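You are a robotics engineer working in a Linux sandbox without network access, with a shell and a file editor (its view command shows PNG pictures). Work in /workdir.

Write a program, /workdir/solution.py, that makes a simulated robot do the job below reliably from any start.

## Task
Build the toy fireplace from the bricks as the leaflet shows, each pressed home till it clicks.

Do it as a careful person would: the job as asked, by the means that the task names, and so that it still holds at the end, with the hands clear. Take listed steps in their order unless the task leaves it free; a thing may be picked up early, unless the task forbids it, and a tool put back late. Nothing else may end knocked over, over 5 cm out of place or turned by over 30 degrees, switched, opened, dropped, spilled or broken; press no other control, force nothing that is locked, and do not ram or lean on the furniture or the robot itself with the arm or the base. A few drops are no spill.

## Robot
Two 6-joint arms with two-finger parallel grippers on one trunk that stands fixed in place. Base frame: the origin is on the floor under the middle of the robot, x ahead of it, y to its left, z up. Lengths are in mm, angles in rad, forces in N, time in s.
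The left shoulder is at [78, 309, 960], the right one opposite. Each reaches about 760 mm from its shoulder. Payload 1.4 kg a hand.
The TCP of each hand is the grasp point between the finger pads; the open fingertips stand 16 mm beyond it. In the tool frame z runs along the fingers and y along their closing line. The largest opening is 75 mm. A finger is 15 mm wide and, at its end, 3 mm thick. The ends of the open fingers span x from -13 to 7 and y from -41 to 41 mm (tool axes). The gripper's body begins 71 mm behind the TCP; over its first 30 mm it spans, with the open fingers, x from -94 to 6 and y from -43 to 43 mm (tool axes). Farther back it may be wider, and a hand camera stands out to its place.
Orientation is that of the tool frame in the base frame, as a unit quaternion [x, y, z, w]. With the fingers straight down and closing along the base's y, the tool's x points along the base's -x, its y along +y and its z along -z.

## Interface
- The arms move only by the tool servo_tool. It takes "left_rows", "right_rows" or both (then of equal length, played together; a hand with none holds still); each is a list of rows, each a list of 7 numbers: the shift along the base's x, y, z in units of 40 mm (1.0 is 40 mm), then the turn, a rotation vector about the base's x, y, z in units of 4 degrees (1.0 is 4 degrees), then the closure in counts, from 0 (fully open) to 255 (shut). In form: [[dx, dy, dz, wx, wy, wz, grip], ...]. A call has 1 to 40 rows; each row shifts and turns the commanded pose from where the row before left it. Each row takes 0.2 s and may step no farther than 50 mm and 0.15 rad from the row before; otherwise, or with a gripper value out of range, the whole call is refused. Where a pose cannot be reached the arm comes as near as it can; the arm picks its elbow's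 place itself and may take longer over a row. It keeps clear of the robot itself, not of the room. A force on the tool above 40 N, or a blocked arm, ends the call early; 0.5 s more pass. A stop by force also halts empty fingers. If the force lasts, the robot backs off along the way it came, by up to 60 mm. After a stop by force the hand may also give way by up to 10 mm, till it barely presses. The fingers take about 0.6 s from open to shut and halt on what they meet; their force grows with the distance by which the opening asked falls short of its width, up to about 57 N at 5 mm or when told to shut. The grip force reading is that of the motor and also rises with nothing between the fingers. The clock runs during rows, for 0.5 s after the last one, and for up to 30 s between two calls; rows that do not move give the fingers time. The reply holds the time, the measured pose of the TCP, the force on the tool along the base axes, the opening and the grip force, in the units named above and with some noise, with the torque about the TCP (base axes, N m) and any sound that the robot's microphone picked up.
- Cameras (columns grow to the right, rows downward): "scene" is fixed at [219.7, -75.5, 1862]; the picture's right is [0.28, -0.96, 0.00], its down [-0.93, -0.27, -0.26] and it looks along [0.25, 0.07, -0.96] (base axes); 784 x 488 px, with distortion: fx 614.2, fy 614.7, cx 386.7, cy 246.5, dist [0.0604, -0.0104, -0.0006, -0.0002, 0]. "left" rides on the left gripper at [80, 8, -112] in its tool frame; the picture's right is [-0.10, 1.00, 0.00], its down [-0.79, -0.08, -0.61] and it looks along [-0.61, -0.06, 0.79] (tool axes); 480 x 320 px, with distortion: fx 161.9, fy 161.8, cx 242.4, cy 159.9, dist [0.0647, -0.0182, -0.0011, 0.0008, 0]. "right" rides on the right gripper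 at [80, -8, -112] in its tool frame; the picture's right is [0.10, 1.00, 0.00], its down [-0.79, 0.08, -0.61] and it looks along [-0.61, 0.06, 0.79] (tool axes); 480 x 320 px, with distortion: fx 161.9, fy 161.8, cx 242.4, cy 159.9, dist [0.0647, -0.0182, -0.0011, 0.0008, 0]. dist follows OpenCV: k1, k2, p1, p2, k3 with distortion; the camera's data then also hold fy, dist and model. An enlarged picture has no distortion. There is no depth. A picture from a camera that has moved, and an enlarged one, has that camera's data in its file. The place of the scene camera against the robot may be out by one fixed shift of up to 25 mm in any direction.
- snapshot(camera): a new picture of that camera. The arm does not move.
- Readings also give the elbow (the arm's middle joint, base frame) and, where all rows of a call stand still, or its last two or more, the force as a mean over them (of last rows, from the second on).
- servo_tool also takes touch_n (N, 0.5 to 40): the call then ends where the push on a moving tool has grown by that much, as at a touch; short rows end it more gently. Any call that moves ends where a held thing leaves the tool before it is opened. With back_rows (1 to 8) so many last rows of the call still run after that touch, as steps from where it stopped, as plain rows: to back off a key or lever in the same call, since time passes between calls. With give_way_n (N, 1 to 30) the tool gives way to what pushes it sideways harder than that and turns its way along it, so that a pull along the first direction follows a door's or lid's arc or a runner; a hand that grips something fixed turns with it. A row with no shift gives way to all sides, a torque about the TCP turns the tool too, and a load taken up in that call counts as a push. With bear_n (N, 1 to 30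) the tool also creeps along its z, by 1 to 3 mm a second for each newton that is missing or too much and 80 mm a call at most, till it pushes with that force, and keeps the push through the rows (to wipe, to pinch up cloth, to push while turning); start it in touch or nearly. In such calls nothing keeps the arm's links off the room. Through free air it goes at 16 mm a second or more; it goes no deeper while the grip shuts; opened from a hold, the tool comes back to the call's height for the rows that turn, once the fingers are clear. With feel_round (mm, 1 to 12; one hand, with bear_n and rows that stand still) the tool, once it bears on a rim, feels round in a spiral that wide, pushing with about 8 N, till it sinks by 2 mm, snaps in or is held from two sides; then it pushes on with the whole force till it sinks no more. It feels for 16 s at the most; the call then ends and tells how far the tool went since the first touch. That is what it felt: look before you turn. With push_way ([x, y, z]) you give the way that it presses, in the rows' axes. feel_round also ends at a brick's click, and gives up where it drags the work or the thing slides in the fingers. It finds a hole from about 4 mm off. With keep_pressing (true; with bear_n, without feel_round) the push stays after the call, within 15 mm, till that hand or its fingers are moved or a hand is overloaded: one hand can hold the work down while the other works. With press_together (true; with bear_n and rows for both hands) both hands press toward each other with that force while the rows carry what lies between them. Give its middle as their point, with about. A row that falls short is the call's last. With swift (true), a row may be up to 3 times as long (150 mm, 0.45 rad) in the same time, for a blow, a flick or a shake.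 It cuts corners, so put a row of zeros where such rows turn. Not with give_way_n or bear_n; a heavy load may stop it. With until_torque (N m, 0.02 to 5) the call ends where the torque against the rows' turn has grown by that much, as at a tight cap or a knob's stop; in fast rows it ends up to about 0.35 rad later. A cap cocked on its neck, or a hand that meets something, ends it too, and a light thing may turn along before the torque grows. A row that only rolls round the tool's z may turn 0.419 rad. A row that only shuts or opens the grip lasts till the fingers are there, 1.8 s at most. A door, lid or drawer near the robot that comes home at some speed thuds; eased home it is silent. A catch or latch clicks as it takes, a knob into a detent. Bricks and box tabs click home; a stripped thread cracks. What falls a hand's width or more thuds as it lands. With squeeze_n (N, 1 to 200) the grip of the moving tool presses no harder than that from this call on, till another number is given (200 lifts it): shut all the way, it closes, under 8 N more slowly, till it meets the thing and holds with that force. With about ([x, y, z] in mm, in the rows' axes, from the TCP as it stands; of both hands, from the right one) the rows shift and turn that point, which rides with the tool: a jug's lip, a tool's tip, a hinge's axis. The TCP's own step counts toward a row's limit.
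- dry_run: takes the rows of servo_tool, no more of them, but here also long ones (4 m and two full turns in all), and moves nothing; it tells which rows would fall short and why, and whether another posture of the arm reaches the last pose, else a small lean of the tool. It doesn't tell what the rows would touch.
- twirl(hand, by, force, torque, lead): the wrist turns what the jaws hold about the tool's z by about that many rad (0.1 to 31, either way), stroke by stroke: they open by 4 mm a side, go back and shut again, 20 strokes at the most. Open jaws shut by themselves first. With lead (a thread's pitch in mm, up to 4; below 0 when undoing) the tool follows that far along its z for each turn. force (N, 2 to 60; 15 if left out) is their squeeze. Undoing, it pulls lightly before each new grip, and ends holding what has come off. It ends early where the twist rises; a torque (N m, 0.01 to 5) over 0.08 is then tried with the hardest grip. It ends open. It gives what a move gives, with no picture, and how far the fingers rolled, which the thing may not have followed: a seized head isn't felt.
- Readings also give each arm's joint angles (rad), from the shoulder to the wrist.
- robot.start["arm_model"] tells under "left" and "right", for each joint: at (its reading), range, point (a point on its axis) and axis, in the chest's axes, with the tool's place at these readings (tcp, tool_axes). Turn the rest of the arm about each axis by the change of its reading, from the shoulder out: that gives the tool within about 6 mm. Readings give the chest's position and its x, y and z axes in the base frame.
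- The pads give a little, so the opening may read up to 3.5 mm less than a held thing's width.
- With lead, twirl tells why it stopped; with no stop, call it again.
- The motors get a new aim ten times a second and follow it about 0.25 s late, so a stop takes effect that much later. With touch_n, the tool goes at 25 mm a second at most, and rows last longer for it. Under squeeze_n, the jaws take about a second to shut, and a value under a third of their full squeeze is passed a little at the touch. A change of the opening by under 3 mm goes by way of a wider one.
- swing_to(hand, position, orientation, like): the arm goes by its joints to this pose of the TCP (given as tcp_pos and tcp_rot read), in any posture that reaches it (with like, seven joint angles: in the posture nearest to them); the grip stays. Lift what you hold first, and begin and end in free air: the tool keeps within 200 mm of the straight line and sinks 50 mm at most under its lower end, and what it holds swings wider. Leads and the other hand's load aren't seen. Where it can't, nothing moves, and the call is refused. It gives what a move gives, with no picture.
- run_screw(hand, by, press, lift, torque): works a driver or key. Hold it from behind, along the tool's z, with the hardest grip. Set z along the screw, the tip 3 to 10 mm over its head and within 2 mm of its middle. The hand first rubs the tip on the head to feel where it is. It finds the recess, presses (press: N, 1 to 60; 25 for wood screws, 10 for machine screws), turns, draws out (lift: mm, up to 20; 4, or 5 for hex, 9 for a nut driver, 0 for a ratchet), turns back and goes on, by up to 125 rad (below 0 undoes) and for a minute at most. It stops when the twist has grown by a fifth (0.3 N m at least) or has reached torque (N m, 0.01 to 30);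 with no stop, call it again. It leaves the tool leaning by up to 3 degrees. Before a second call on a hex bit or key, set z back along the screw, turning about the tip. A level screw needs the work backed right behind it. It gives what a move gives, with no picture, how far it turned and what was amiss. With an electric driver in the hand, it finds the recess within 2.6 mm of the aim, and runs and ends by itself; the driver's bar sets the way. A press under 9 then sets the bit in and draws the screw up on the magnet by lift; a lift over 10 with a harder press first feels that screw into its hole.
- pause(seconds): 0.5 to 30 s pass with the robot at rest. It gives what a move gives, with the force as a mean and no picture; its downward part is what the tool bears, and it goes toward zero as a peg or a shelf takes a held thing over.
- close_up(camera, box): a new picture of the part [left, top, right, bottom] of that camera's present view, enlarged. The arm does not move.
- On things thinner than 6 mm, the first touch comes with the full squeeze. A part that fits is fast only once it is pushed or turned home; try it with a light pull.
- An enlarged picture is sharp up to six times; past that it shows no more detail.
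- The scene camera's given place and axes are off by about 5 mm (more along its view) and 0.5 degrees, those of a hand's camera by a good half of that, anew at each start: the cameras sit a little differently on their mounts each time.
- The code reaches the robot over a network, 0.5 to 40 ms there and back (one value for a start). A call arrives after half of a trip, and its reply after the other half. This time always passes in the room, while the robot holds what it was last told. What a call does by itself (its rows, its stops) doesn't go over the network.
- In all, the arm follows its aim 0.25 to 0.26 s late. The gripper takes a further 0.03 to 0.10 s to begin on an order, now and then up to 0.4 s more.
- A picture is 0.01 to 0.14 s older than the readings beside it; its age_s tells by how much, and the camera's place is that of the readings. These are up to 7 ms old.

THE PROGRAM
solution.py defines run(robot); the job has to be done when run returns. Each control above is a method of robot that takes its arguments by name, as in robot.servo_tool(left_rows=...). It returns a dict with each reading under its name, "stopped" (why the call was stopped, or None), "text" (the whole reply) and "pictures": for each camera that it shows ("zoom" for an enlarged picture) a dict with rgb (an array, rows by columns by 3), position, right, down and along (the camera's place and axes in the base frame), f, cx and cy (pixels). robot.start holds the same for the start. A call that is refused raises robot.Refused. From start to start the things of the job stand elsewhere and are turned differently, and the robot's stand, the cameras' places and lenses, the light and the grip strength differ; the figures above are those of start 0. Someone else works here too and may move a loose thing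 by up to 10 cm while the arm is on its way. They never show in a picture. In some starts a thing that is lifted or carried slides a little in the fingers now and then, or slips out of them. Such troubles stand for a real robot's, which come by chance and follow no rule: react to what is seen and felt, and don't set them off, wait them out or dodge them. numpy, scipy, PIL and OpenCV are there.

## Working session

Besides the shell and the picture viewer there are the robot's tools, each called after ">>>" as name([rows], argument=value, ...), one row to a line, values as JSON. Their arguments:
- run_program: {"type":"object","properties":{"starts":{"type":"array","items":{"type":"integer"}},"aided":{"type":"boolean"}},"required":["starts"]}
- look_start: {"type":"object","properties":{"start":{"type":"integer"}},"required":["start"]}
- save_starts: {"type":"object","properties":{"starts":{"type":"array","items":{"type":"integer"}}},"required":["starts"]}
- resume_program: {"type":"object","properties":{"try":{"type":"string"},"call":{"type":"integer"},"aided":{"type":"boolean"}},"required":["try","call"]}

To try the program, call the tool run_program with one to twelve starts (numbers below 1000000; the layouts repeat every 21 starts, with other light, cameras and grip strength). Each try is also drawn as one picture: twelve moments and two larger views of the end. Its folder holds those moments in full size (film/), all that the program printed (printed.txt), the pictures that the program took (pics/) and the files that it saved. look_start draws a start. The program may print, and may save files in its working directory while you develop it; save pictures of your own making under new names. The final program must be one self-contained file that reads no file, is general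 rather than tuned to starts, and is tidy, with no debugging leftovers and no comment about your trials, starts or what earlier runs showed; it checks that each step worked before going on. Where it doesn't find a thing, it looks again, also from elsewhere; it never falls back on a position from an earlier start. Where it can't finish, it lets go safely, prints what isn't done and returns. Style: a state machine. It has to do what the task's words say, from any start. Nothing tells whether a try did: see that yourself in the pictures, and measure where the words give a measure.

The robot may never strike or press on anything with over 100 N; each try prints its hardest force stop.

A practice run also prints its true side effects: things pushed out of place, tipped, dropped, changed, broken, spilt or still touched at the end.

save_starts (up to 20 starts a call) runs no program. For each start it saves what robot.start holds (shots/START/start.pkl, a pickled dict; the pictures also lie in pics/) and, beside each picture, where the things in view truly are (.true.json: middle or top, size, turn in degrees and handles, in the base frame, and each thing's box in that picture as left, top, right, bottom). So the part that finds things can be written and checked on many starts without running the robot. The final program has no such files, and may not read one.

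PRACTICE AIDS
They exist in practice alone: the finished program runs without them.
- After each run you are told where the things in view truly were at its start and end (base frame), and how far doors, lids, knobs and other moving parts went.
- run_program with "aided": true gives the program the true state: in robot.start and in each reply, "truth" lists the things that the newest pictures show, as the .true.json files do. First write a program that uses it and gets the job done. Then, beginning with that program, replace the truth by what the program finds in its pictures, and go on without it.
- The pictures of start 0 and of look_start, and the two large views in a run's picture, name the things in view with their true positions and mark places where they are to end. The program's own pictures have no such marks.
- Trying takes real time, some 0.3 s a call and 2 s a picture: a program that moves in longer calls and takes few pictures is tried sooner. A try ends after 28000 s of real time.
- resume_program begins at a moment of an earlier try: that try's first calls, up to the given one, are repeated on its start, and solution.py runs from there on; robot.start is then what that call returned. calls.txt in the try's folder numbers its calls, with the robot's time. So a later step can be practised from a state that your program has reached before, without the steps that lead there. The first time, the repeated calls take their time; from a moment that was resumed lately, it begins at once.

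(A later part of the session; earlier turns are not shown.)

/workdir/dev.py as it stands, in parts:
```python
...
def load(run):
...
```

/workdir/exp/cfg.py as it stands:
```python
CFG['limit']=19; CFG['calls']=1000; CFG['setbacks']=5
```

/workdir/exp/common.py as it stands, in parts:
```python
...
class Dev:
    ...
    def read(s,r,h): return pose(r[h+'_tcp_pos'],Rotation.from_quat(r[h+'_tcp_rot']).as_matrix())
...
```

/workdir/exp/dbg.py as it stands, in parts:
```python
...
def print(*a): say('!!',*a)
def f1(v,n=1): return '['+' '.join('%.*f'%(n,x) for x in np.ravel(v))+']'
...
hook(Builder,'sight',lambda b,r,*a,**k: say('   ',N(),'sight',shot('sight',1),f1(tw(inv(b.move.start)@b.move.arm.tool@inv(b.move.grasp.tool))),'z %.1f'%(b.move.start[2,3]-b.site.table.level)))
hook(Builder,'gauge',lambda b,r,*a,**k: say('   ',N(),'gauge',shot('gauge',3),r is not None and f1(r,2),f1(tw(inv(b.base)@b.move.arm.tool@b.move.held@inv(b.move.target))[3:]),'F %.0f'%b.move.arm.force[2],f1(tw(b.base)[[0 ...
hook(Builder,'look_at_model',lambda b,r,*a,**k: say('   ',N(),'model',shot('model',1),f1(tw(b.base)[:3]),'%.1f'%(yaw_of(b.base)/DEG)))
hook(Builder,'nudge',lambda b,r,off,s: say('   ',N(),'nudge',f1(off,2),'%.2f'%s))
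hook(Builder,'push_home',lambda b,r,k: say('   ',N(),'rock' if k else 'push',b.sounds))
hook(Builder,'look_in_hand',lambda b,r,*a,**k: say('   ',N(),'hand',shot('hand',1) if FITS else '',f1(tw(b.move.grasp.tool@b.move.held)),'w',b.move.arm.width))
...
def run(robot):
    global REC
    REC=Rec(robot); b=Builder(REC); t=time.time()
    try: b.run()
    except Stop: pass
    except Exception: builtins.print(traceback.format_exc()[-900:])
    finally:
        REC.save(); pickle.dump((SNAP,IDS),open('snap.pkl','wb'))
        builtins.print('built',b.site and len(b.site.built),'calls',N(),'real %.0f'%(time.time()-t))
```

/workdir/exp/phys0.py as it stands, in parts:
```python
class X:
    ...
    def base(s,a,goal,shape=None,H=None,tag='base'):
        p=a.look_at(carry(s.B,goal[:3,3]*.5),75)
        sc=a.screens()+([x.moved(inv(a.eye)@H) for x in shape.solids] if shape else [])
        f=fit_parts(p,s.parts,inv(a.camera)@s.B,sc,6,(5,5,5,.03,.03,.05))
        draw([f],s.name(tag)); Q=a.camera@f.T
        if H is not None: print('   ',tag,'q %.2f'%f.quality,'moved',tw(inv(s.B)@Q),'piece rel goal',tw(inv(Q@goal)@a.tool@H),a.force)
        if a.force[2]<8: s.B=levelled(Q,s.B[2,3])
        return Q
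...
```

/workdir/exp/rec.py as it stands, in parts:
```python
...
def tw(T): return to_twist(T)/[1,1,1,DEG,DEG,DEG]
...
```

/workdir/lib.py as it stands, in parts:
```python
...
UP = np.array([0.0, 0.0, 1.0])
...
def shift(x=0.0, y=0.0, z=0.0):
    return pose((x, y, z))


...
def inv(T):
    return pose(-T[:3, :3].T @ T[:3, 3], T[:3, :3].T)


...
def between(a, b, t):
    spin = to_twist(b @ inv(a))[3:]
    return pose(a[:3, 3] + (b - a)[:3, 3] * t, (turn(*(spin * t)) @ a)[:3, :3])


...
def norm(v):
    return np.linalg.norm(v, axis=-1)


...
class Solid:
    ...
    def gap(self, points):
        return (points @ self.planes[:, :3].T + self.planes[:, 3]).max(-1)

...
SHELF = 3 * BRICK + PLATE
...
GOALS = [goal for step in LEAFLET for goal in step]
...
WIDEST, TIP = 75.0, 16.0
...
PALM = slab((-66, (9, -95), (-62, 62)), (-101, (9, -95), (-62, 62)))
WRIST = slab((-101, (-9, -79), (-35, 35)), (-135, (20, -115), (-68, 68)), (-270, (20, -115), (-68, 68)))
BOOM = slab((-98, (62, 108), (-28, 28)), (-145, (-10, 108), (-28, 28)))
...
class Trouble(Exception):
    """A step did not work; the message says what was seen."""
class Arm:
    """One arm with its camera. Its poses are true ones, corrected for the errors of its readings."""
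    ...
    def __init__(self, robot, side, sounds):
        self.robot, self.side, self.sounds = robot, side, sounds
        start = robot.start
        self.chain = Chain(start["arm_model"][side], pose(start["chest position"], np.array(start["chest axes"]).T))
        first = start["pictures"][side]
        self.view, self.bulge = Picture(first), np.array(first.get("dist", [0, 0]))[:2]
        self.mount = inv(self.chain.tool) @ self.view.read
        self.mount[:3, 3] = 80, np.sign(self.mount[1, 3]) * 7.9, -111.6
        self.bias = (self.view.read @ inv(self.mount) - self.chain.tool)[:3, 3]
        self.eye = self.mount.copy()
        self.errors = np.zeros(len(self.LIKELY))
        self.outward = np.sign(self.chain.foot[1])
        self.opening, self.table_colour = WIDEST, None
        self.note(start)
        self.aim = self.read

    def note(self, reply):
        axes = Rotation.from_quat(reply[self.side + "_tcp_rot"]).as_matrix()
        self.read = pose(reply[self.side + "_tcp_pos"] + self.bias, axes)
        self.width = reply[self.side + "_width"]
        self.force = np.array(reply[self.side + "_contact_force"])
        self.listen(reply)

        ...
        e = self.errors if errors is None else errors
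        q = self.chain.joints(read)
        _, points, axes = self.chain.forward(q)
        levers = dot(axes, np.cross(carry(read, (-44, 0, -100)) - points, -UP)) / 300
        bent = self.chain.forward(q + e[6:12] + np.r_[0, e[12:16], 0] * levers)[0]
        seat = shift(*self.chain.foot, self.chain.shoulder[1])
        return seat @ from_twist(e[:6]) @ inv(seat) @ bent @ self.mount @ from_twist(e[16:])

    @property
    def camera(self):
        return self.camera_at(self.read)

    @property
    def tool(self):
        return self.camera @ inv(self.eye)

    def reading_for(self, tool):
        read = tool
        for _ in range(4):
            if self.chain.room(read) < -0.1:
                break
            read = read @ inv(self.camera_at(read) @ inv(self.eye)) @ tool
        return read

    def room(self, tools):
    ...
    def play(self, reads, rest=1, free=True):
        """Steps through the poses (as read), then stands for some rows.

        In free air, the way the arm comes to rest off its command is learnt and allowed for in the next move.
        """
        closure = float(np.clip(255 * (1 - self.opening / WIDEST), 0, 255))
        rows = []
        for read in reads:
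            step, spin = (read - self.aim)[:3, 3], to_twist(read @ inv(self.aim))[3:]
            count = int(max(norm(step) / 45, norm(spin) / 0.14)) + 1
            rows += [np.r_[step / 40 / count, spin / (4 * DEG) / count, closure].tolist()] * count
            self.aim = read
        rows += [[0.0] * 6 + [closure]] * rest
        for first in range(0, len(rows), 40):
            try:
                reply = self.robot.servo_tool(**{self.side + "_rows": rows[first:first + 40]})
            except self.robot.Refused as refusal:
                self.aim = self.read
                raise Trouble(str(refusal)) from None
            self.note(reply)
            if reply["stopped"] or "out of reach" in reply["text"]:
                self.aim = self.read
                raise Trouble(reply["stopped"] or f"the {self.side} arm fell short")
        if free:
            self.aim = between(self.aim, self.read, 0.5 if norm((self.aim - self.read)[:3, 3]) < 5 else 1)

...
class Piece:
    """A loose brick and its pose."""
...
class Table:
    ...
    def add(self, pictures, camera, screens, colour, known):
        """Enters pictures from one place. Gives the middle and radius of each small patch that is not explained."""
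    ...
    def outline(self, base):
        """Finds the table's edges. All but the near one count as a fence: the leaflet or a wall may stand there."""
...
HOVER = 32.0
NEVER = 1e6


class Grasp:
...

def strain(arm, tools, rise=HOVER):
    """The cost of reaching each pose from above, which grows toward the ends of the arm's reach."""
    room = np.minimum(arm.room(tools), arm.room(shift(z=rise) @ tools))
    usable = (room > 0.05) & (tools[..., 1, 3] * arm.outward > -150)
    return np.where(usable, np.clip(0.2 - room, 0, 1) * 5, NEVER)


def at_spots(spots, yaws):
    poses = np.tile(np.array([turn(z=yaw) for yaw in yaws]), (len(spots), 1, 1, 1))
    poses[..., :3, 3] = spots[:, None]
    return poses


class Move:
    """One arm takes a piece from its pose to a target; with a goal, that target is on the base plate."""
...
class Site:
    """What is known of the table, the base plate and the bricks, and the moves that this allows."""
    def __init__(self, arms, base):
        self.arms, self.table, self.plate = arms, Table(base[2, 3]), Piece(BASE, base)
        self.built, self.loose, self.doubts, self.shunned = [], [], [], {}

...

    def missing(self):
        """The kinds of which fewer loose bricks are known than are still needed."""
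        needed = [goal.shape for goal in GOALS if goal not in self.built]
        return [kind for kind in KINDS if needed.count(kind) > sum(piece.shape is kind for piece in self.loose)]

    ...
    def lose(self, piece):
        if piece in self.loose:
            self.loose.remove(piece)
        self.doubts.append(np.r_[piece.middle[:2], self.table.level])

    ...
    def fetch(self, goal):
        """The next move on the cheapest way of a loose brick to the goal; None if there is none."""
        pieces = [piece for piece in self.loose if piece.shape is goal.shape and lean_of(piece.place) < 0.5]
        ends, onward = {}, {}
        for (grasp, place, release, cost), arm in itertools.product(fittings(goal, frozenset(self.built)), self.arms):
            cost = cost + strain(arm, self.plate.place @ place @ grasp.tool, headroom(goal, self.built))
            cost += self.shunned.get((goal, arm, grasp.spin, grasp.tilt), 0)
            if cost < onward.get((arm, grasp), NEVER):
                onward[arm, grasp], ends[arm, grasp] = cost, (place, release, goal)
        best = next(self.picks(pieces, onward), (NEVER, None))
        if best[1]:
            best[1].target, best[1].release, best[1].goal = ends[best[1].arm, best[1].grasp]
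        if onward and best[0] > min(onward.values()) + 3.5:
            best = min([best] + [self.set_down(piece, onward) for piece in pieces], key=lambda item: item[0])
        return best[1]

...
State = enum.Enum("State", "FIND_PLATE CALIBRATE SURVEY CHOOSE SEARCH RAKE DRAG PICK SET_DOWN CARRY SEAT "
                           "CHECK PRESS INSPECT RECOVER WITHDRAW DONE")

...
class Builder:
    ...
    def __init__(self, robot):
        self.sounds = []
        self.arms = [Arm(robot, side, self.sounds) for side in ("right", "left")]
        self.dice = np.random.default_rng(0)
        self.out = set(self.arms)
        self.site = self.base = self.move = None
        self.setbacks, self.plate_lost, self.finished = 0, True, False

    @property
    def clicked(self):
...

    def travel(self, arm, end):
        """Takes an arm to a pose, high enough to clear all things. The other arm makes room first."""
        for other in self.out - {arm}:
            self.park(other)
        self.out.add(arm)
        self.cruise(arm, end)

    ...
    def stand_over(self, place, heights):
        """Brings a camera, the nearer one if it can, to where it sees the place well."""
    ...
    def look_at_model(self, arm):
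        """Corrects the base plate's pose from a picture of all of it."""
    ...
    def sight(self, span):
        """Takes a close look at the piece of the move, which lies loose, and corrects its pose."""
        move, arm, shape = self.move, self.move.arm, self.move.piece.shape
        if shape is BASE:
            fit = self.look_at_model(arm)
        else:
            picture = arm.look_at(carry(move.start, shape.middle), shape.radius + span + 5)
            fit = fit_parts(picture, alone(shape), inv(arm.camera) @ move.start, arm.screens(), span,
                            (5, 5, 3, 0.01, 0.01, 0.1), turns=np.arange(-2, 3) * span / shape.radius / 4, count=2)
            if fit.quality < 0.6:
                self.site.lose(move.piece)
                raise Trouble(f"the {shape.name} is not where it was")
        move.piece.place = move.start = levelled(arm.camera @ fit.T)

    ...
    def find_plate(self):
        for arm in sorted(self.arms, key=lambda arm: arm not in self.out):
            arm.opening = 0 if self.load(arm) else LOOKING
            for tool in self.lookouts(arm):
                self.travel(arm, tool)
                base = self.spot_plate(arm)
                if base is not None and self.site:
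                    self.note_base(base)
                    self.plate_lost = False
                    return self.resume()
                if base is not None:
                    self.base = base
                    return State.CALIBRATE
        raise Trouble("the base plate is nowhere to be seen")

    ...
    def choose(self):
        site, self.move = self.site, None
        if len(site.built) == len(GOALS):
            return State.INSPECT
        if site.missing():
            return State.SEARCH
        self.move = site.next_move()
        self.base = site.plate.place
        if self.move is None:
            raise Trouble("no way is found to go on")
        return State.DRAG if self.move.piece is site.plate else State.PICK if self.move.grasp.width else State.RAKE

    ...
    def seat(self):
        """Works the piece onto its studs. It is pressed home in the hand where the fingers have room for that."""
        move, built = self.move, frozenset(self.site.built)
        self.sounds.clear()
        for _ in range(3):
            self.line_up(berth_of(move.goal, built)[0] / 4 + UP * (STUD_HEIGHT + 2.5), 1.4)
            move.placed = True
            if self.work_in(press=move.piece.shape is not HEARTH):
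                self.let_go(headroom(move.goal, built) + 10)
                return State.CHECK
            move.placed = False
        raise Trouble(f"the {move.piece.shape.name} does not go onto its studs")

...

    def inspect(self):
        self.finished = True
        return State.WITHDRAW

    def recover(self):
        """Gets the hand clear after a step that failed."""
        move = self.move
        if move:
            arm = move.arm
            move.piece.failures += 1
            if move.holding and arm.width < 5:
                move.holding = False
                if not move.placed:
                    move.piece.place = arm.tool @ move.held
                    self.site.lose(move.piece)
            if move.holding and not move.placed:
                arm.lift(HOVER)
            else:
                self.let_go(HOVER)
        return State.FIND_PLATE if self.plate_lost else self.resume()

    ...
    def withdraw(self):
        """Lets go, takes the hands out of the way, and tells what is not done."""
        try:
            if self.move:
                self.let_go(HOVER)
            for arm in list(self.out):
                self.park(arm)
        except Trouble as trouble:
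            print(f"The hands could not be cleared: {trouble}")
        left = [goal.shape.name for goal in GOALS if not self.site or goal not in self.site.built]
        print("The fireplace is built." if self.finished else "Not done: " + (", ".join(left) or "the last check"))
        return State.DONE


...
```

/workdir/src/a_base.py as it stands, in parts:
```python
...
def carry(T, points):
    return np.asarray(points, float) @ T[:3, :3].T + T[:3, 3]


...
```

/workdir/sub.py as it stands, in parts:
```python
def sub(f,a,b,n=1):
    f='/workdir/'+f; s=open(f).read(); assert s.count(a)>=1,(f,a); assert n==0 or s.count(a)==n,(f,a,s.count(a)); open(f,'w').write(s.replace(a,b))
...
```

```bash
cd /workdir && export OMP_NUM_THREADS=1 OPENBLAS_NUM_THREADS=1 && cat > tmp/a1.py <<'EOF'
from dev import *
import collections
st,L=load('015_start8')
a=Arm(types.SimpleNamespace(start=st),'left',[])
for n in (519,551,569,593,595):
    a.note(L[n-1][2]); T=a.read
    print(n,T[:3,3],[ (lambda c:c[c[:,0].argmin()])(carry(T,s.corners)) for s in (BOOM,WRIST,PALM)],carry(T,(80,0,-112)))
for r in ('015_start3','015_start6','015_start8'):
    st,L=load(r)
    H=[(i+1,l[2].get('heard')) for i,l in enumerate(L) if l[2].get('heard')]
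    s=' '.join(str(h) for _,h in H)
    print(r,s.count('click'),s.count('pop'),collections.Counter(str(h) for _,h in H))
    m=1e9
    for side in('left','right'):
        a=Arm(types.SimpleNamespace(start=st),side,[])
        for l in L:
            if side+'_tcp_pos' in l[2]:
                a.note(l[2]); c=carry(a.read,(80,0,-112))
                if c[2]<950 and c[0]<m: m=c[0]; best=c
    print(best, L[-1][2]['time_s'], collections.Counter(l[0] for l in L))
print(st['text'][:1500])
EOF
PYTHONPATH=. python3 tmp/a1.py; ls runs/015_start8 | grep -v jpg; tail -5 runs/015_start8/calls.txt | cut -c1-200
```

```text
calls.txt
film
film.png
log.pkl
log.txt
pics
printed.txt
snap.pkl
solution.py
838 1121.2 s servo_tool
839 1122.3 s servo_tool
840 1124.7 s servo_tool
841 1124.7 s close_up
842 1129.2 s servo_toolTraceback (most recent call last):
  File "/workdir/tmp/a1.py", line 1, in <module>
    from dev import *
  File "/workdir/dev.py", line 2, in <module>
    from lib import *
  File "/workdir/lib.py", line 7, in <module>
    import cv2
ModuleNotFoundError: No module named 'cv2'
```

```bash
cd /workdir && export OMP_NUM_THREADS=1 OPENBLAS_NUM_THREADS=1 && echo $PYTHONPATH && cat > py <<'EOF'
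#!/bin/bash
export OMP_NUM_THREADS=1 OPENBLAS_NUM_THREADS=1 PYTHONPATH=/workdir:$PYTHONPATH
exec python3 "$@"
EOF
chmod +x py; ./py tmp/a1.py
```

```text
519 [262.08 -78.67 829.56] [array([213.45, -64.4 , 968.63]), array([  79.96,  -80.28, 1069.51]), array([132.25, -69.34, 907.82])] [311.03 -48.46 954.6 ]
551 [262.68 -77.27 829.06] [array([213.93, -62.03, 967.99]), array([  80.23,  -76.76, 1068.77]), array([132.78, -66.94, 907.09])] [311.6 -46.6 954. ]
569 [259.78 -79.37 831.46] [array([214.65, -53.39, 970.02]), array([  80.27,  -34.37, 1069.15]), array([135.77, -36.9 , 908.19])] [313.21 -63.28 957.28]
593 [265.88 -77.37 799.46] [array([ 229.56, -103.94,  940.47]), array([ 175.27, -220.8 , 1048.39]), array([ 191.71, -179.43,  884.03])] [265.88 -12.96 921.1 ]
595 [266.18 -76.87 765.86] [array([ 230.73, -104.01,  906.98]), array([ 177.57, -221.43, 1014.86]), array([ 192.94, -179.52,  850.53])] [266.52 -12.8  887.68]
015_start3 24 5 Counter({'click': 19, 'click, pop': 2, 'click, pop, click, pop, click, pop': 1})
[273.86  69.95 896.85] 1117.2 Counter({'servo_tool': 455, 'close_up': 351})
015_start6 20 1 Counter({'click': 19, 'click, pop': 1})
[250.55 -34.1  881.09] 1012.0 Counter({'servo_tool': 417, 'close_up': 341})
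015_start8 20 1 Counter({'click': 20, 'pop': 1})
[ 148.37 -132.13  899.25] 1129.2 Counter({'servo_tool': 459, 'close_up': 383})
time_s: 0.0
left_tcp_pos: [312.9, 116.3, 1000.0]
left_tcp_rot: [0.001, 1.0, -0.003, 0.0]
left_contact_force: [-1.2, -0.8, -0.3]
left_moment: [0.03, 0.0, 0.03]
left_width: 75.0
left_gripper_force: 0.0
left_joint angles: [0.552, 0.298, 0.0, 1.401, 1.438, 1.566, 0.548]
left_elbow: [143.9, 249.5, 1211.6]
right_tcp_pos: [306.6, -133.8, 954.2]
right_tcp_rot: [-0.001, 1.0, 0.003, 0.002]
right_contact_force: [-0.4, -0.4, -0.2]
right_moment: [0.01, 0.02, 0.03]
right_width: 75.2
right_gripper_force: 0.0
right_joint angles: [0.517, 0.236, 0.0, 1.663, 1.237, 1.566, 0.517]
right_elbow: [133.2, -260.0, 1217.0]
chest position: [-0.0, 0.1, 960.1]
chest axes: [[1.0, 0.0, 0.0], [0.0, 1.0, 0.0], [0.0, 0.0, 1.0]]
```

```bash
cd /workdir
./py - <<'EOF'
from sub import *
print(open('/workdir/sub.py').read())
EOF
```

```text
def sub(f,a,b,n=1):
    f='/workdir/'+f; s=open(f).read(); assert s.count(a)>=1,(f,a); assert n==0 or s.count(a)==n,(f,a,s.count(a)); open(f,'w').write(s.replace(a,b))
def between(f,a,b,new):
    f='/workdir/'+f; s=open(f).read(); i=s.index(a); j=s.index(b,i+1) if b else len(s); open(f,'w').write(s[:i]+new+s[j:])
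```

```bash
cd /workdir && ./py - <<'EOF'
from sub import *
G='src/g_builder.py'; F='src/f_plan.py'; D='src/d_arm.py'
# ledger
sub(G,'''    @property
    def clicked(self):
        return self.sounds[-1:] == ["click"]
''','''    @property
    def latched(self):
        """How many bricks hold: each clicks as it goes home and pops as it comes loose."""
        return self.sounds.count("click") - self.sounds.count("pop")

    @property
    def clicked(self):
        return self.latched > self.latched_before
''')
sub(G,'''        self.setbacks, self.plate_lost, self.finished = 0, True, False
''','''        self.setbacks, self.plate_lost, self.finished = 0, True, False
        self.latched_before, self.mended = 0, set()
''')
sub(G,"        self.sounds.clear()\n","")
sub(G,'''        site, self.move = self.site, None
        if len(site.built) == len(GOALS):
''','''        site, self.move, self.latched_before = self.site, None, self.latched
        if self.latched >= len(site.built):
            self.mended.clear()
        elif set(site.topmost()) - self.mended:
            return State.MEND
        if len(site.built) == len(GOALS):
''')
sub(G,'"CHECK PRESS INSPECT','"CHECK PRESS MEND INSPECT')
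between(G,"    def inspect(self):","    def recover(self):",'''    def mend(self):
        """A brick has popped loose: the topmost bricks are pressed again, one by one, till it clicks."""
        site = self.site
        goal = [goal for goal in site.topmost() if goal not in self.mended][-1]
        piece = Piece(goal.shape, site.plate.place @ goal.place)
        self.mended.add(goal)
        site.built.remove(goal)
        site.loose.append(piece)
        self.move = Move(self.in_turn()[0], piece, None, piece.place, 0, goal.place, 0, goal)
        self.move.placed, self.move.presses = True, 2
        return State.PRESS

    def inspect(self):
        """Looks the model over till each brick that shows has been seen in its place."""
        if self.latched < len(GOALS):
            return State.WITHDRAW
        seen, amiss = set(), set()
        for look in range(5):
            arm = self.stand_over(self.base[:3, 3] + UP * SHELF / 2, (90, 160))
            if arm is None:
                raise Trouble("no camera gets to see the model")
            fit = self.look_at_model(arm)
            for index, goal in enumerate(self.site.built, 1):
                support = fit.support[fit.outline.owner == index]
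                if len(support) > 30:
                    (seen if support.mean() > 0.45 else amiss).add(goal)
            if look and not amiss - seen:
                self.finished = True
                return State.WITHDRAW
        print("Not seen in place: " + ", ".join(goal.shape.name for goal in amiss - seen))
        return State.WITHDRAW

''')
sub(G,"sorted(self.arms, key=lambda arm: arm not in self.out)","self.in_turn()",0)
sub(G,'''    def travel(self, arm, end):''','''    def in_turn(self):
        """The arms, first the one that is at work."""
        return sorted(self.arms, key=lambda arm: arm not in self.out)

    def travel(self, arm, end):''')
sub(G,'''        left = [goal.shape.name for goal in GOALS if not self.site or goal not in self.site.built]
''','''        built = self.site.built if self.site else []
        left = [goal.shape.name for goal in GOALS if goal not in built]
        left += ["the click of a brick that is in place"] * (len(built) - self.latched)
''')
# wider second look
sub(G,'''            if fit.quality < 0.6:
                self.site.lose(move.piece)''','''            if fit.quality < 0.66 and span < 20:
                return self.sight(20)
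            if fit.quality < 0.6:
                self.site.lose(move.piece)''')
sub(F,'''    def missing(self):''','''    def topmost(self):
        """The bricks of the model that bear no other."""
        def bears(goal, other):
            studs = carry(inv(other.place) @ goal.place, goal.shape.studs)
            return other.shape.hull.gap(studs + UP).min() < 0

        return [goal for goal in self.built if not any(bears(goal, other) for other in self.built if other is not goal)]

    def missing(self):''')
between(F,"def strain(","def at_spots",'''def strain(arm, tools, rise=HOVER):
    """The cost of reaching each pose from above, which grows toward the ends of the arm's reach."""
    room = np.minimum(arm.room(tools), arm.room(shift(z=rise) @ tools))
    rear = (tools[..., 0, :3] @ np.vstack([PALM.corners, BOOM.corners]).T).min(-1) + tools[..., 0, 3]
    usable = (room > 0.05) & (tools[..., 1, 3] * arm.outward > -150) & (rear > TRUNK_FRONT)
    cost = np.where(usable, np.clip(0.2 - room, 0, 1) * 5, NEVER)
    for missed in arm.missed:
        alike = (tools[..., :3, :3] * missed[:3, :3]).sum((-1, -2)) > 2.6
        cost = cost + 6 * (alike & (norm(tools[..., :2, 3] - missed[:2, 3]) < 45))
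    return cost


''')
sub(F,"NEVER = 1e6\n","NEVER = 1e6\nTRUNK_FRONT = 150.0\n")
sub(F,"self.built, self.loose, self.doubts, self.shunned = [], [], [], {}","self.built, self.loose, self.doubts = [], [], []")
sub(F,"            cost += self.shunned.get((goal, arm, grasp.spin, grasp.tilt), 0)\n","")
sub(D,"        self.opening, self.table_colour = WIDEST, None\n","        self.opening, self.table_colour, self.missed = WIDEST, None, []\n")
sub(D,'''            if reply["stopped"] or "out of reach" in reply["text"]:
                self.aim = self.read
''','''            if reply["stopped"] or "out of reach" in reply["text"]:
                self.missed += [] if reply["stopped"] else [self.aim]
                self.aim = self.read
''')
E='exp/dbg.py'
sub(E,"'rock' if k else 'push',b.sounds)","'rock' if k else 'push',b.latched,['click'] if b.clicked else [])")
sub(E,",'H',f1(tw(b.move.grasp.tool@b.move.held))))",",*(['H',f1(tw(b.move.grasp.tool@b.move.held))] if b.move.holding else [])))")
sub(E,"builtins.print('built',b.site and len(b.site.built),","builtins.print('built',b.site and len(b.site.built),'latched',b.latched,'finished',b.finished,")
open('exp/cfg.py','w').write("CFG['limit']=19; CFG['calls']=1200; CFG['setbacks']=9\n")
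EOF
./build.sh rec dbg cfg; cat tmp/pl2.py; ./py tmp/pl2.py 16 | tail -40; ./py - <<'EOF'
from lib import *
s=Site([],np.eye(4))
for n in (5,9,12,14,16,19):
    s.built=GOALS[:n]; print(n,[g.shape.name for g in s.topmost()])
EOF
```

```text
import sys; sys.path.insert(0,'/workdir')
from dev import *
for s in map(int,sys.argv[1:]):
    A,B,V,st=survey(f'012_start{s}')
    site=Site(list(A.values()),B); top,ps=pickle.load(open(f'/workdir/tmp/site{s}.pkl','rb'))
    site.table.top=top; site.table.outline(B); site.loose=[Piece(KINDS[k],p) for k,p in ps]
    print('=====',s,tw(B),[k.name for k in site.missing()],site.outlook(B@BASE.twins)[0])
    for i in range(60):
        if len(site.built)==19: break
        t=time.time(); m=site.next_move()
        if m is None:
            g=site.outlook(site.plate.place[None])[1]; print('  NONE',g.shape.name,[p.middle for p in site.loose if p.shape is g.shape]); site.built.append(g); continue
        kind='drag' if m.piece is site.plate else 'place' if m.goal else 'relay' if m.grasp.width else 'rake'
        print('  %-5s %-20s %-5s spin %d tilt %d'%(kind,m.piece.shape.name,m.arm.side,m.grasp.spin,m.grasp.tilt),carry(m.grasp.tool,UP*TIP),m.start[:2,3].round(),'' if m.goal else tw(m.target)[[0,1,5]].round(),'%.1fs'%(time.time()-t))
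        if m.goal: site.loose.remove(m.piece); site.built.append(m.goal)
        else: m.piece.place=m.target
        if kind=='drag': print('     ->',site.outlook(m.target@BASE.twins)[0])
===== 16 [673.52 -97.75 738.06   0.     0.    77.46] ['white arch'] [19000000. 19000000.]
  relay beige 2x3 plate      right spin 0 tilt 0 [0. 0. 3.] [ 481. -108.] [440.  20. 120.] 6.2s
  drag  green base plate     right spin 90 tilt 30 [ 64.  -32.   10.5] [674. -98.] [ 514. -138.  -73.] 6.4s
     -> [1000008.31       2.67]
  place black 1x4 brick      right spin 0 tilt 10 [0.   0.   8.72] [491. -27.]  0.7s
  place black 1x4 brick      right spin 0 tilt 10 [0.   0.   8.72] [ 548. -283.]  0.3s
  rake  orange sloped brick  right spin 0 tilt 0 [-7.31  3.94 23.45] [ 672. -260.] [ 627. -263.  -75.] 1.1s
  rake  orange sloped brick  right spin 0 tilt 0 [-7.31  3.94 23.45] [ 627. -263.] [ 582. -267.  -75.] 1.1s
  place orange sloped brick  right spin 0 tilt 10 [0.   0.   8.72] [ 582. -267.]  0.2s
  place beige 2x3 plate      right spin 0 tilt 0 [0. 0. 3.] [440.  20.]  0.3s
  place beige 2x3 plate      right spin 0 tilt 0 [0. 0. 3.] [ 461. -248.]  0.2s
  relay red 2x2 brick        left  spin 0 tilt 20 [0.   0.   9.89] [609. 212.] [440.   0.  60.] 1.0s
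  place red 2x2 brick        right spin 0 tilt 0 [0.  0.  7.5] [440.   0.]  0.3s
  place red 2x2 brick        left  spin 0 tilt 30 [ 0.  0. 11.] [635. 284.]  0.8s
  relay red 2x2 brick        left  spin 0 tilt 40 [ 0.  0. 12.] [628.  68.] [440.   0.  15.] 0.7s
  place red 2x2 brick        right spin 0 tilt 0 [0.  0.  7.5] [440.   0.]  0.3s
  rake  red 2x2 brick        right spin 0 tilt 0 [ 2.3  -3.27 23.45] [ 735. -402.] [ 644. -388.   46.] 0.7s
  relay red 2x2 brick        right spin 0 tilt 30 [ 0.  0. 11.] [ 644. -388.] [ 560. -280.    0.] 0.4s
  place red 2x2 brick        right spin 0 tilt 0 [0.  0.  7.5] [ 560. -280.]  0.3s
  place white 1x2 brick      right spin 90 tilt 0 [0.  0.  7.5] [ 479. -382.]  0.3s
  NONE white arch []
  relay white 1x2 brick      left  spin 0 tilt 0 [0.  0.  7.5] [452. 241.] [460.   0.  45.] 0.6s
  place white 1x2 brick      right spin 90 tilt 0 [0.  3.5 7.5] [460.   0.]  0.1s
  relay brown 2x4 plate      left  spin 0 tilt 10 [0.   0.   4.22] [510.  85.] [460.  20. -60.] 0.4s
  place brown 2x4 plate      right spin 0 tilt 0 [0. 0. 3.] [460.  20.]  0.2s
  relay brown 2x4 plate      left  spin 0 tilt 10 [0.   0.   4.22] [534. 297.] [460.  20. -60.] 0.3s
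  place brown 2x4 plate      right spin 0 tilt 0 [0. 0. 3.] [460.  20.]  0.1s
  place grey sloped brick    right spin 180 tilt 0 [0.  0.  7.5] [ 469. -468.]  0.2s
  place grey sloped brick    right spin 180 tilt 10 [0.   0.   8.72] [ 543. -494.]  0.2s
  place yellow round brick   right spin 0 tilt -20 [-1.5   0.    9.89] [552. -13.]  0.4s
  place grey 2x2 brick       right spin 0 tilt 0 [0.  0.  7.5] [ 578. -384.]  0.2s
  relay yellow round brick   left  spin 0 tilt 20 [-1.5   0.    9.89] [575. 145.] [460.   0.   0.] 0.5s
  place yellow round brick   right spin 0 tilt 0 [-1.5  0.   7.5] [460.   0.]  0.2s
5 ['black 1x4 brick', 'orange sloped brick', 'beige 2x3 plate', 'beige 2x3 plate']
9 ['black 1x4 brick', 'orange sloped brick', 'beige 2x3 plate', 'beige 2x3 plate', 'red 2x2 brick', 'red 2x2 brick']
12 ['black 1x4 brick', 'orange sloped brick', 'beige 2x3 plate', 'beige 2x3 plate', 'white arch', 'white 1x2 brick', 'white 1x2 brick']
14 ['black 1x4 brick', 'orange sloped brick', 'beige 2x3 plate', 'beige 2x3 plate', 'brown 2x4 plate', 'brown 2x4 plate']
16 ['black 1x4 brick', 'orange sloped brick', 'beige 2x3 plate', 'beige 2x3 plate', 'grey sloped brick', 'grey sloped brick']
19 ['black 1x4 brick', 'orange sloped brick', 'beige 2x3 plate', 'beige 2x3 plate', 'grey 2x2 brick', 'yellow round brick', 'yellow round brick']
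```

>>> run_program(starts=[16,13,12,0,9,15], aided=true)

```text
start 16: the program ran to its end; ended at 1481 s after 994 calls; force stops 0; side effects: none; picture: runs/016_start16/film.png
truly, at the start (base frame, mm): green base plate middle [664.0, -100.0, 745.0], turned 77.0 degrees; black one-by-four brick middle [483.0, -26.0, 752.0], turned -138.0 degrees; black one-by-four brick middle [539.0, -283.0, 752.0], turned 5.0 degrees; orange two-by-two sloped brick middle [663.0, -259.0, 752.0], turned -76.0 degrees; beige two-by-three building plate middle [430.0, 387.0, 745.0], turned -54.0 degrees; beige two-by-three building plate middle [455.0, -236.0, 745.0], turned 122.0 degrees; red two-by-two brick middle [621.0, 68.0, 752.0], turned -171.0 degrees; red two-by-two brick middle [600.0, 205.0, 752.0], turned 156.0 degrees; red two-by-two brick middle [627.0, 275.0, 752.0], turned -110.0 degrees; red two-by-two brick middle [724.0, -401.0, 752.0], turned 136.0 degrees; white two-by-six arch brick middle [449.0, -117.0, 752.0], turned 24.0 degrees; white one-by-two brick middle [470.0, -381.0, 752.0], turned 122.0 degrees; white one-by-two brick middle [450.0, 238.0, 752.0], turned 42.0 degrees; brown two-by-four building plate middle [528.0, 291.0, 745.0], turned 167.0 degrees; brown two-by-four building plate middle [503.0, 86.0, 745.0], turned -80.0 degrees; grey two-by-two sloped brick middle [533.0, -498.0, 752.0], turned 130.0 degrees
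truly, at the end (base frame, mm): green base plate middle [512.0, -143.0, 745.0], turned 106.0 degrees; black one-by-four brick middle [474.0, -153.0, 777.0], turned -74.0 degrees; black one-by-four brick middle [474.0, -153.0, 758.0], turned -74.0 degrees; orange two-by-two sloped brick middle [497.0, -147.0, 758.0], turned 16.0 degrees; beige two-by-three building plate middle [521.0, -115.0, 752.0], turned 106.0 degrees; beige two-by-three building plate middle [534.0, -161.0, 752.0], turned -74.0 degrees; red two-by-two brick middle [484.0, -101.0, 758.0], turned -164.0 degrees; red two-by-two brick middle [510.0, -193.0, 758.0], turned 106.0 degrees; red two-by-two brick middle [510.0, -193.0, 777.0], turned 106.0 degrees; red two-by-two brick middle [484.0, -101.0, 777.0], turned -164.0 degrees; white two-by-six arch brick middle [497.0, -147.0, 796.0], turned 106.0 degrees; white one-by-two brick middle [512.0, -201.0, 796.0], turned 16.0 degrees; white one-by-two brick middle [482.0, -93.0, 797.0], turned 16.0 degrees; brown two-by-four building plate middle [488.0, -116.0, 809.0], turned -74.0 degrees; brown two-by-four building plate middle [506.0, -178.0, 809.0], turned 106.0 degrees; grey two-by-two sloped brick middle [493.0, -131.0, 822.0], turned 106.0 degrees
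built 19 latched 19 finished True calls 994 real 1834

start 13: the program ran to its end; ended at 386 s after 299 calls; force stops 0; side effects: toy fireplace is still touched; picture: runs/016_start13/film.png
truly, at the start (base frame, mm): green base plate middle [486.0, -8.0, 745.0], turned 125.0 degrees; black one-by-four brick middle [411.0, 336.0, 752.0], turned -4.0 degrees; black one-by-four brick middle [524.0, -385.0, 752.0], turned 5.0 degrees; orange two-by-two sloped brick middle [363.0, -54.0, 752.0], turned -141.0 degrees; beige two-by-three building plate middle [678.0, -13.0, 745.0], turned 92.0 degrees; beige two-by-three building plate middle [485.0, -327.0, 745.0], turned -92.0 degrees; red two-by-two brick middle [675.0, 310.0, 752.0], turned -172.0 degrees; red two-by-two brick middle [646.0, 99.0, 752.0], turned -164.0 degrees; red two-by-two brick middle [432.0, 157.0, 752.0], turned 100.0 degrees; red two-by-two brick middle [616.0, -86.0, 752.0], turned -162.0 degrees; white two-by-six arch brick middle [502.0, -189.0, 752.0], turned -87.0 degrees; white one-by-two brick middle [600.0, -318.0, 752.0], turned 98.0 degrees; white one-by-two brick middle [557.0, 121.0, 752.0], turned -179.0 degrees; brown two-by-four building plate middle [550.0, 346.0, 745.0], turned 107.0 degrees; brown two-by-four building plate middle [565.0, 210.0, 745.0], turned -46.0 degrees; grey two-by-two sloped brick middle [693.0, -275.0, 752.0], turned -86.0 degrees
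truly, at the end (base frame, mm): green base plate middle [487.0, -9.0, 745.0], turned 125.0 degrees; black one-by-four brick middle [454.0, -32.0, 777.0], turned -55.0 degrees; black one-by-four brick middle [454.0, -32.0, 758.0], turned 125.0 degrees; orange two-by-two sloped brick middle [477.0, -18.0, 797.0], turned 35.0 degrees; beige two-by-three building plate middle [678.0, -13.0, 745.0], turned 92.0 degrees; beige two-by-three building plate middle [485.0, -327.0, 745.0], turned -92.0 degrees; red two-by-two brick middle [675.0, 310.0, 752.0], turned -172.0 degrees; red two-by-two brick middle [646.0, 99.0, 752.0], turned -164.0 degrees; red two-by-two brick middle [432.0, 157.0, 752.0], turned 100.0 degrees; red two-by-two brick middle [616.0, -86.0, 752.0], turned -162.0 degrees; white two-by-six arch brick middle [502.0, -189.0, 752.0], turned -87.0 degrees; white one-by-two brick middle [600.0, -318.0, 752.0], turned 98.0 degrees; white one-by-two brick middle [557.0, 121.0, 752.0], turned -179.0 degrees; brown two-by-four building plate middle [550.0, 346.0, 745.0], turned 107.0 degrees; brown two-by-four building plate middle [565.0, 210.0, 745.0], turned -46.0 degrees; grey two-by-two sloped brick middle [693.0, -275.0, 752.0], turned -86.0 degrees
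built 2 latched 2 finished False calls 299 real 529

start 12: the program ran to its end; ended at 1576 s after 1147 calls; force stops 0; side effects: none; picture: runs/016_start12/film.png
truly, at the start (base frame, mm): green base plate middle [547.0, -202.0, 745.0], turned -91.0 degrees; black one-by-four brick middle [532.0, 239.0, 752.0], turned 14.0 degrees; black one-by-four brick middle [395.0, -424.0, 752.0], turned -28.0 degrees; orange two-by-two sloped brick middle [483.0, -591.0, 752.0], turned 168.0 degrees; beige two-by-three building plate middle [704.0, 220.0, 745.0], turned -5.0 degrees; beige two-by-three building plate middle [449.0, -256.0, 745.0], turned 174.0 degrees; red two-by-two brick middle [381.0, 33.0, 752.0], turned 59.0 degrees; red two-by-two brick middle [535.0, -23.0, 752.0], turned -31.0 degrees; red two-by-two brick middle [527.0, -87.0, 752.0], turned -2.0 degrees; red two-by-two brick middle [567.0, -342.0, 752.0], turned 125.0 degrees; white two-by-six arch brick middle [678.0, -237.0, 752.0], turned -146.0 degrees; white one-by-two brick middle [368.0, -542.0, 752.0], turned -79.0 degrees; white one-by-two brick middle [731.0, 43.0, 752.0], turned 163.0 degrees; brown two-by-four building plate middle [494.0, 51.0, 745.0], turned 118.0 degrees; brown two-by-four building plate middle [386.0, -184.0, 745.0], turned -107.0 degrees; grey two-by-two sloped brick middle [641.0, -363.0, 752.0], turned -155.0 degrees
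truly, at the end (base frame, mm): green base plate middle [543.0, -206.0, 745.0], turned -91.0 degrees; black one-by-four brick middle [503.0, -205.0, 777.0], turned 89.0 degrees; black one-by-four brick middle [503.0, -205.0, 758.0], turned 89.0 degrees; orange two-by-two sloped brick middle [527.0, -206.0, 758.0], turned -1.0 degrees; beige two-by-three building plate middle [559.0, -230.0, 752.0], turned -90.0 degrees; beige two-by-three building plate middle [559.0, -182.0, 753.0], turned -91.0 degrees; red two-by-two brick middle [527.0, -254.0, 758.0], turned 89.0 degrees; red two-by-two brick middle [528.0, -158.0, 777.0], turned -1.0 degrees; red two-by-two brick middle [528.0, -158.0, 758.0], turned -1.0 degrees; red two-by-two brick middle [527.0, -254.0, 777.0], turned 89.0 degrees; white two-by-six arch brick middle [527.0, -206.0, 796.0], turned -90.0 degrees; white one-by-two brick middle [528.0, -150.0, 796.0], turned 180.0 degrees; white one-by-two brick middle [527.0, -262.0, 796.0], turned -1.0 degrees; brown two-by-four building plate middle [527.0, -174.0, 809.0], turned -91.0 degrees; brown two-by-four building plate middle [527.0, -238.0, 809.0], turned -91.0 degrees; grey two-by-two sloped brick middle [527.0, -222.0, 822.0], turned -90.0 degrees
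built 19 latched 18 finished False calls 1147 real 2053

start 0: the program ran to its end; ended at 185 s after 168 calls; force stops 0; side effects: none; picture: runs/016_start0/film.png
truly, at the start (base frame, mm): green base plate middle [513.0, -189.0, 745.0], turned 11.0 degrees; black one-by-four brick middle [440.0, 114.0, 752.0], turned 2.0 degrees; black one-by-four brick middle [504.0, -386.0, 752.0], turned 1.0 degrees; orange two-by-two sloped brick middle [650.0, -438.0, 752.0], turned -59.0 degrees; beige two-by-three building plate middle [674.0, -12.0, 745.0], turned 171.0 degrees; beige two-by-three building plate middle [436.0, -562.0, 745.0], turned 89.0 degrees; red two-by-two brick middle [426.0, 19.0, 752.0], turned 54.0 degrees; red two-by-two brick middle [413.0, 202.0, 752.0], turned -71.0 degrees; red two-by-two brick middle [575.0, -72.0, 752.0], turned -59.0 degrees; red two-by-two brick middle [544.0, -483.0, 752.0], turned 84.0 degrees; white two-by-six arch brick middle [624.0, -349.0, 752.0], turned -61.0 degrees; white one-by-two brick middle [376.0, -468.0, 752.0], turned -131.0 degrees; white one-by-two brick middle [545.0, 119.0, 752.0], turned 24.0 degrees; brown two-by-four building plate middle [535.0, 255.0, 745.0], turned -16.0 degrees; brown two-by-four building plate middle [618.0, 272.0, 745.0], turned 74.0 degrees; grey two-by-two sloped brick middle [480.0, -432.0, 752.0], turned -125.0 degrees
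truly, at the end (base frame, mm): green base plate middle [513.0, -189.0, 745.0], turned 11.0 degrees; black one-by-four brick middle [440.0, 114.0, 752.0], turned 2.0 degrees; black one-by-four brick middle [504.0, -386.0, 752.0], turned 1.0 degrees; orange two-by-two sloped brick middle [650.0, -438.0, 752.0], turned -59.0 degrees; beige two-by-three building plate middle [674.0, -12.0, 745.0], turned 171.0 degrees; red two-by-two brick middle [426.0, 19.0, 752.0], turned 54.0 degrees; red two-by-two brick middle [413.0, 202.0, 752.0], turned -71.0 degrees; red two-by-two brick middle [575.0, -72.0, 752.0], turned -59.0 degrees; red two-by-two brick middle [544.0, -483.0, 752.0], turned 84.0 degrees; white two-by-six arch brick middle [624.0, -349.0, 752.0], turned -61.0 degrees; white one-by-two brick middle [376.0, -468.0, 752.0], turned -131.0 degrees; white one-by-two brick middle [545.0, 119.0, 752.0], turned 24.0 degrees; brown two-by-four building plate middle [535.0, 255.0, 745.0], turned -16.0 degrees; brown two-by-four building plate middle [618.0, 272.0, 745.0], turned 74.0 degrees; grey two-by-two sloped brick middle [480.0, -432.0, 752.0], turned -125.0 degrees; grey two-by-two sloped brick middle [432.0, -286.0, 752.0], turned -103.0 degrees
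built 0 latched 0 finished False calls 168 real 233

start 9: the program ran to its end; ended at 456 s after 367 calls; force stops 1, the hardest at 40 N; side effects: toy fireplace is still touched; picture: runs/016_start9/film.png
truly, at the start (base frame, mm): green base plate middle [548.0, -183.0, 745.0], turned -108.0 degrees; black one-by-four brick middle [440.0, 319.0, 752.0], turned -100.0 degrees; black one-by-four brick middle [628.0, -434.0, 752.0], turned -87.0 degrees; orange two-by-two sloped brick middle [565.0, -526.0, 752.0], turned 4.0 degrees; beige two-by-three building plate middle [405.0, 181.0, 745.0], turned -153.0 degrees; beige two-by-three building plate middle [484.0, -49.0, 745.0], turned -171.0 degrees; red two-by-two brick middle [626.0, -52.0, 752.0], turned 4.0 degrees; red two-by-two brick middle [604.0, 219.0, 752.0], turned -132.0 degrees; red two-by-two brick middle [424.0, 97.0, 752.0], turned 111.0 degrees; red two-by-two brick middle [493.0, -487.0, 752.0], turned -115.0 degrees; white two-by-six arch brick middle [472.0, -348.0, 752.0], turned 54.0 degrees; white one-by-two brick middle [650.0, -124.0, 752.0], turned -50.0 degrees; white one-by-two brick middle [573.0, -29.0, 752.0], turned -140.0 degrees; brown two-by-four building plate middle [498.0, 31.0, 745.0], turned -55.0 degrees; brown two-by-four building plate middle [684.0, 94.0, 745.0], turned -143.0 degrees; grey two-by-two sloped brick middle [583.0, -334.0, 752.0], turned 83.0 degrees
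truly, at the end (base frame, mm): green base plate middle [548.0, -185.0, 745.0], turned -108.0 degrees; black one-by-four brick middle [510.0, -173.0, 758.0], turned 72.0 degrees; black one-by-four brick middle [510.0, -173.0, 777.0], turned -107.0 degrees; orange two-by-two sloped brick middle [533.0, -181.0, 794.0], turned -18.0 degrees; beige two-by-three building plate middle [405.0, 181.0, 745.0], turned -153.0 degrees; beige two-by-three building plate middle [484.0, -49.0, 745.0], turned -171.0 degrees; red two-by-two brick middle [626.0, -52.0, 752.0], turned 4.0 degrees; red two-by-two brick middle [604.0, 219.0, 752.0], turned -132.0 degrees; red two-by-two brick middle [424.0, 97.0, 752.0], turned 111.0 degrees; red two-by-two brick middle [493.0, -487.0, 752.0], turned -115.0 degrees; white two-by-six arch brick middle [472.0, -348.0, 752.0], turned 54.0 degrees; white one-by-two brick middle [650.0, -124.0, 752.0], turned -50.0 degrees; white one-by-two brick middle [573.0, -29.0, 752.0], turned -140.0 degrees; brown two-by-four building plate middle [498.0, 31.0, 745.0], turned -55.0 degrees; brown two-by-four building plate middle [684.0, 94.0, 745.0], turned -143.0 degrees; grey two-by-two sloped brick middle [583.0, -334.0, 752.0], turned 83.0 degrees
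built 2 latched 2 finished False calls 367 real 657

start 15: the program ran to its end; ended at 341 s after 229 calls; force stops 0; side effects: none; picture: runs/016_start15/film.png
truly, at the start (base frame, mm): green base plate middle [592.0, -96.0, 745.0], turned -174.0 degrees; black one-by-four brick middle [367.0, -181.0, 752.0], turned 100.0 degrees; black one-by-four brick middle [533.0, -300.0, 752.0], turned -56.0 degrees; orange two-by-two sloped brick middle [390.0, -536.0, 752.0], turned -106.0 degrees; beige two-by-three building plate middle [416.0, 65.0, 745.0], turned -59.0 degrees; beige two-by-three building plate middle [554.0, -379.0, 745.0], turned 18.0 degrees; red two-by-two brick middle [493.0, 23.0, 752.0], turned -21.0 degrees; red two-by-two brick middle [466.0, 274.0, 752.0], turned -119.0 degrees; red two-by-two brick middle [589.0, 267.0, 752.0], turned -72.0 degrees; red two-by-two brick middle [574.0, -206.0, 752.0], turned -113.0 degrees; white two-by-six arch brick middle [409.0, -277.0, 752.0], turned 143.0 degrees; white one-by-two brick middle [543.0, -532.0, 752.0], turned 19.0 degrees; white one-by-two brick middle [481.0, 333.0, 752.0], turned 145.0 degrees; brown two-by-four building plate middle [615.0, 339.0, 745.0], turned 116.0 degrees; brown two-by-four building plate middle [639.0, 108.0, 745.0], turned -141.0 degrees; grey two-by-two sloped brick middle [650.0, -281.0, 752.0], turned -159.0 degrees
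truly, at the end (base frame, mm): green base plate middle [591.0, -86.0, 745.0], turned -162.0 degrees; black one-by-four brick middle [367.0, -181.0, 752.0], turned 100.0 degrees; black one-by-four brick middle [533.0, -300.0, 752.0], turned -56.0 degrees; orange two-by-two sloped brick middle [390.0, -536.0, 752.0], turned -106.0 degrees; beige two-by-three building plate middle [416.0, 65.0, 745.0], turned -59.0 degrees; beige two-by-three building plate middle [554.0, -379.0, 745.0], turned 18.0 degrees; red two-by-two brick middle [493.0, 23.0, 752.0], turned -21.0 degrees; red two-by-two brick middle [466.0, 274.0, 752.0], turned -119.0 degrees; red two-by-two brick middle [589.0, 267.0, 752.0], turned -72.0 degrees; red two-by-two brick middle [574.0, -206.0, 752.0], turned -113.0 degrees; white two-by-six arch brick middle [409.0, -277.0, 752.0], turned 143.0 degrees; white one-by-two brick middle [543.0, -532.0, 752.0], turned 19.0 degrees; white one-by-two brick middle [481.0, 333.0, 752.0], turned 145.0 degrees; brown two-by-four building plate middle [615.0, 339.0, 745.0], turned 116.0 degrees; brown two-by-four building plate middle [639.0, 108.0, 745.0], turned -141.0 degrees; grey two-by-two sloped brick middle [650.0, -281.0, 752.0], turned -159.0 degrees
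built 0 latched 0 finished False calls 229 real 470
```

```bash
cd /workdir && ./st.py 016 | cut -c1-700
```

```text
016_start0 
016_start12 bla:nP bla~: bla:P ora~: ora:npnpnpnpnp!|P bei:|pr|pr|pr|pr|pr|pr bei~: bei:n|P|pr red:P|pr red:nP|pr red:P|pr red:nnnP|pr whi:nP|pr whi~: whi:nP|pr whi~:K whi~: whi:nnP|pr bro:nnP|pr bro~: bro:nP|pr gre:npR|pr gre~: gre:nnpR|pr yel:nP|pr yel~: yel:P|pr gre:nP|pr!
      212 !! SEAT: the orange sloped brick is not seen at its place
      1146 !! Not done: the click of a brick that is in place
016_start13 bla:nP bla:nP ora:!!! ora:!!! ora:!!! ora:!
      162 !! SEAT: the orange sloped brick is not seen at its place
      170 !! SEAT: the orange sloped brick is not seen at its place
      178 !! SEAT: the orange sloped brick is not seen at its place
      207 !! SEAT: the orange sloped brick is not seen at its place
      216 !! SEAT: the orange sloped brick is not seen at its place
      224 !! SEAT: the orange sloped brick is not seen at its place
      253 !! SEAT: the orange sloped brick is not seen at its place
      261 !! SEAT: the orange sloped brick is not seen at its place
      269 !! SEAT: the orange sloped brick is not seen at its place
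      298 !! SEAT: the orange sloped brick is not seen at its place
016_start15 gre~: gre~:D! gre~:D! gre~:D! gre~:D! gre~:D! gre~:D! gre~:D! gre~:D! gre~:D! gre~:D!
      106 !! DRAG: the fingers stand 0 mm apart, which does not fit the green base plate
      115 !! DRAG: the fingers stand 0 mm apart, which does not fit the green base plate
      130 !! DRAG: the fingers stand 0 mm apart, which does not fit the green base plate
      143 !! DRAG: the fingers stand 0 mm apart, which does not fit the green base plate
      158 !! DRAG: the fingers stand 0 mm apart, which does not fit the green base plate
      173 !! DRAG: the fingers stand 0 mm apart, which does not fit the green base plate
      186 !! DRAG: the fingers stand 0 mm apart, which does not fit the green base plate
      197 !! DRAG: the fingers stand 0 mm apart, which does not fit the green base plate
      210 !! DRAG: the fingers stand 0 mm apart, which does not fit the green base plate
      227 !! DRAG: the fingers stand 0 mm apart, which does not fit the green base plate
016_start16 whi~: gre~:D! gre~:D! gre~:D! gre~:D bla:nP bla:nP ora~:K ora~:K ora~: ora:nP bei:|P bei~: bei:n|nP red~: red:nP red~:! red~: red:P red~: red:nnnP red~:K red~: red:npR whi:P whi:nP whi~: whi:!npnP bro~: bro:npnpnpnP bro~: bro:nP gre:npR gre:npnP yel:! yel:npnpnP| yel~:! yel~:! yel~: yel:npnpnP gre:npnP
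      98 !! DRAG: the fingers stand 0 mm apart, which does not fit the green base plate
      102 !! DRAG: the base plate is not where it was
      122 !! DRAG: the fingers stand 0 mm apart, which does not fit the green base plate
      395 !! PICK: the fingers do not get down beside the red 2x2 brick
      641 !! CARRY: something is under the white 1x2 brick
      829 !! PICK: the right arm fell short
      889 !! PICK: the left arm fell short
      900 !! PICK: the left arm fell short
      993 !! The fireplace is built.
016_start9 bla~: bla:nnnnpnpnnpnnpnpP bla~:K bla:! bla:npnP ora:!!! ora:!!! ora:!!! ora:!
      173 !! PICK: stopped in row 6 (right hand): the force on the tool passed its limit at 40 N (the readings are from after the stop); the commanded pose is n
      237 !! SEAT: the orange sloped brick is not seen at its place
      245 !! SEAT: the orange sloped brick is not seen at its place
      255 !! SEAT: the orange sloped brick is not seen at its place
      280 !! SEAT: the orange sloped brick is not seen at its place
      288 !! SEAT: the orange sloped brick is not seen at its place
      296 !! SEAT: the orange sloped brick is not seen at its place
      321 !! SEAT: the orange sloped brick is not seen at its place
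      329 !! SEAT: the orange sloped brick is not seen at its place
      337 !! SEAT: the orange sloped brick is not seen at its place
      366 !! SEAT: the orange sloped brick is not seen at its place
```

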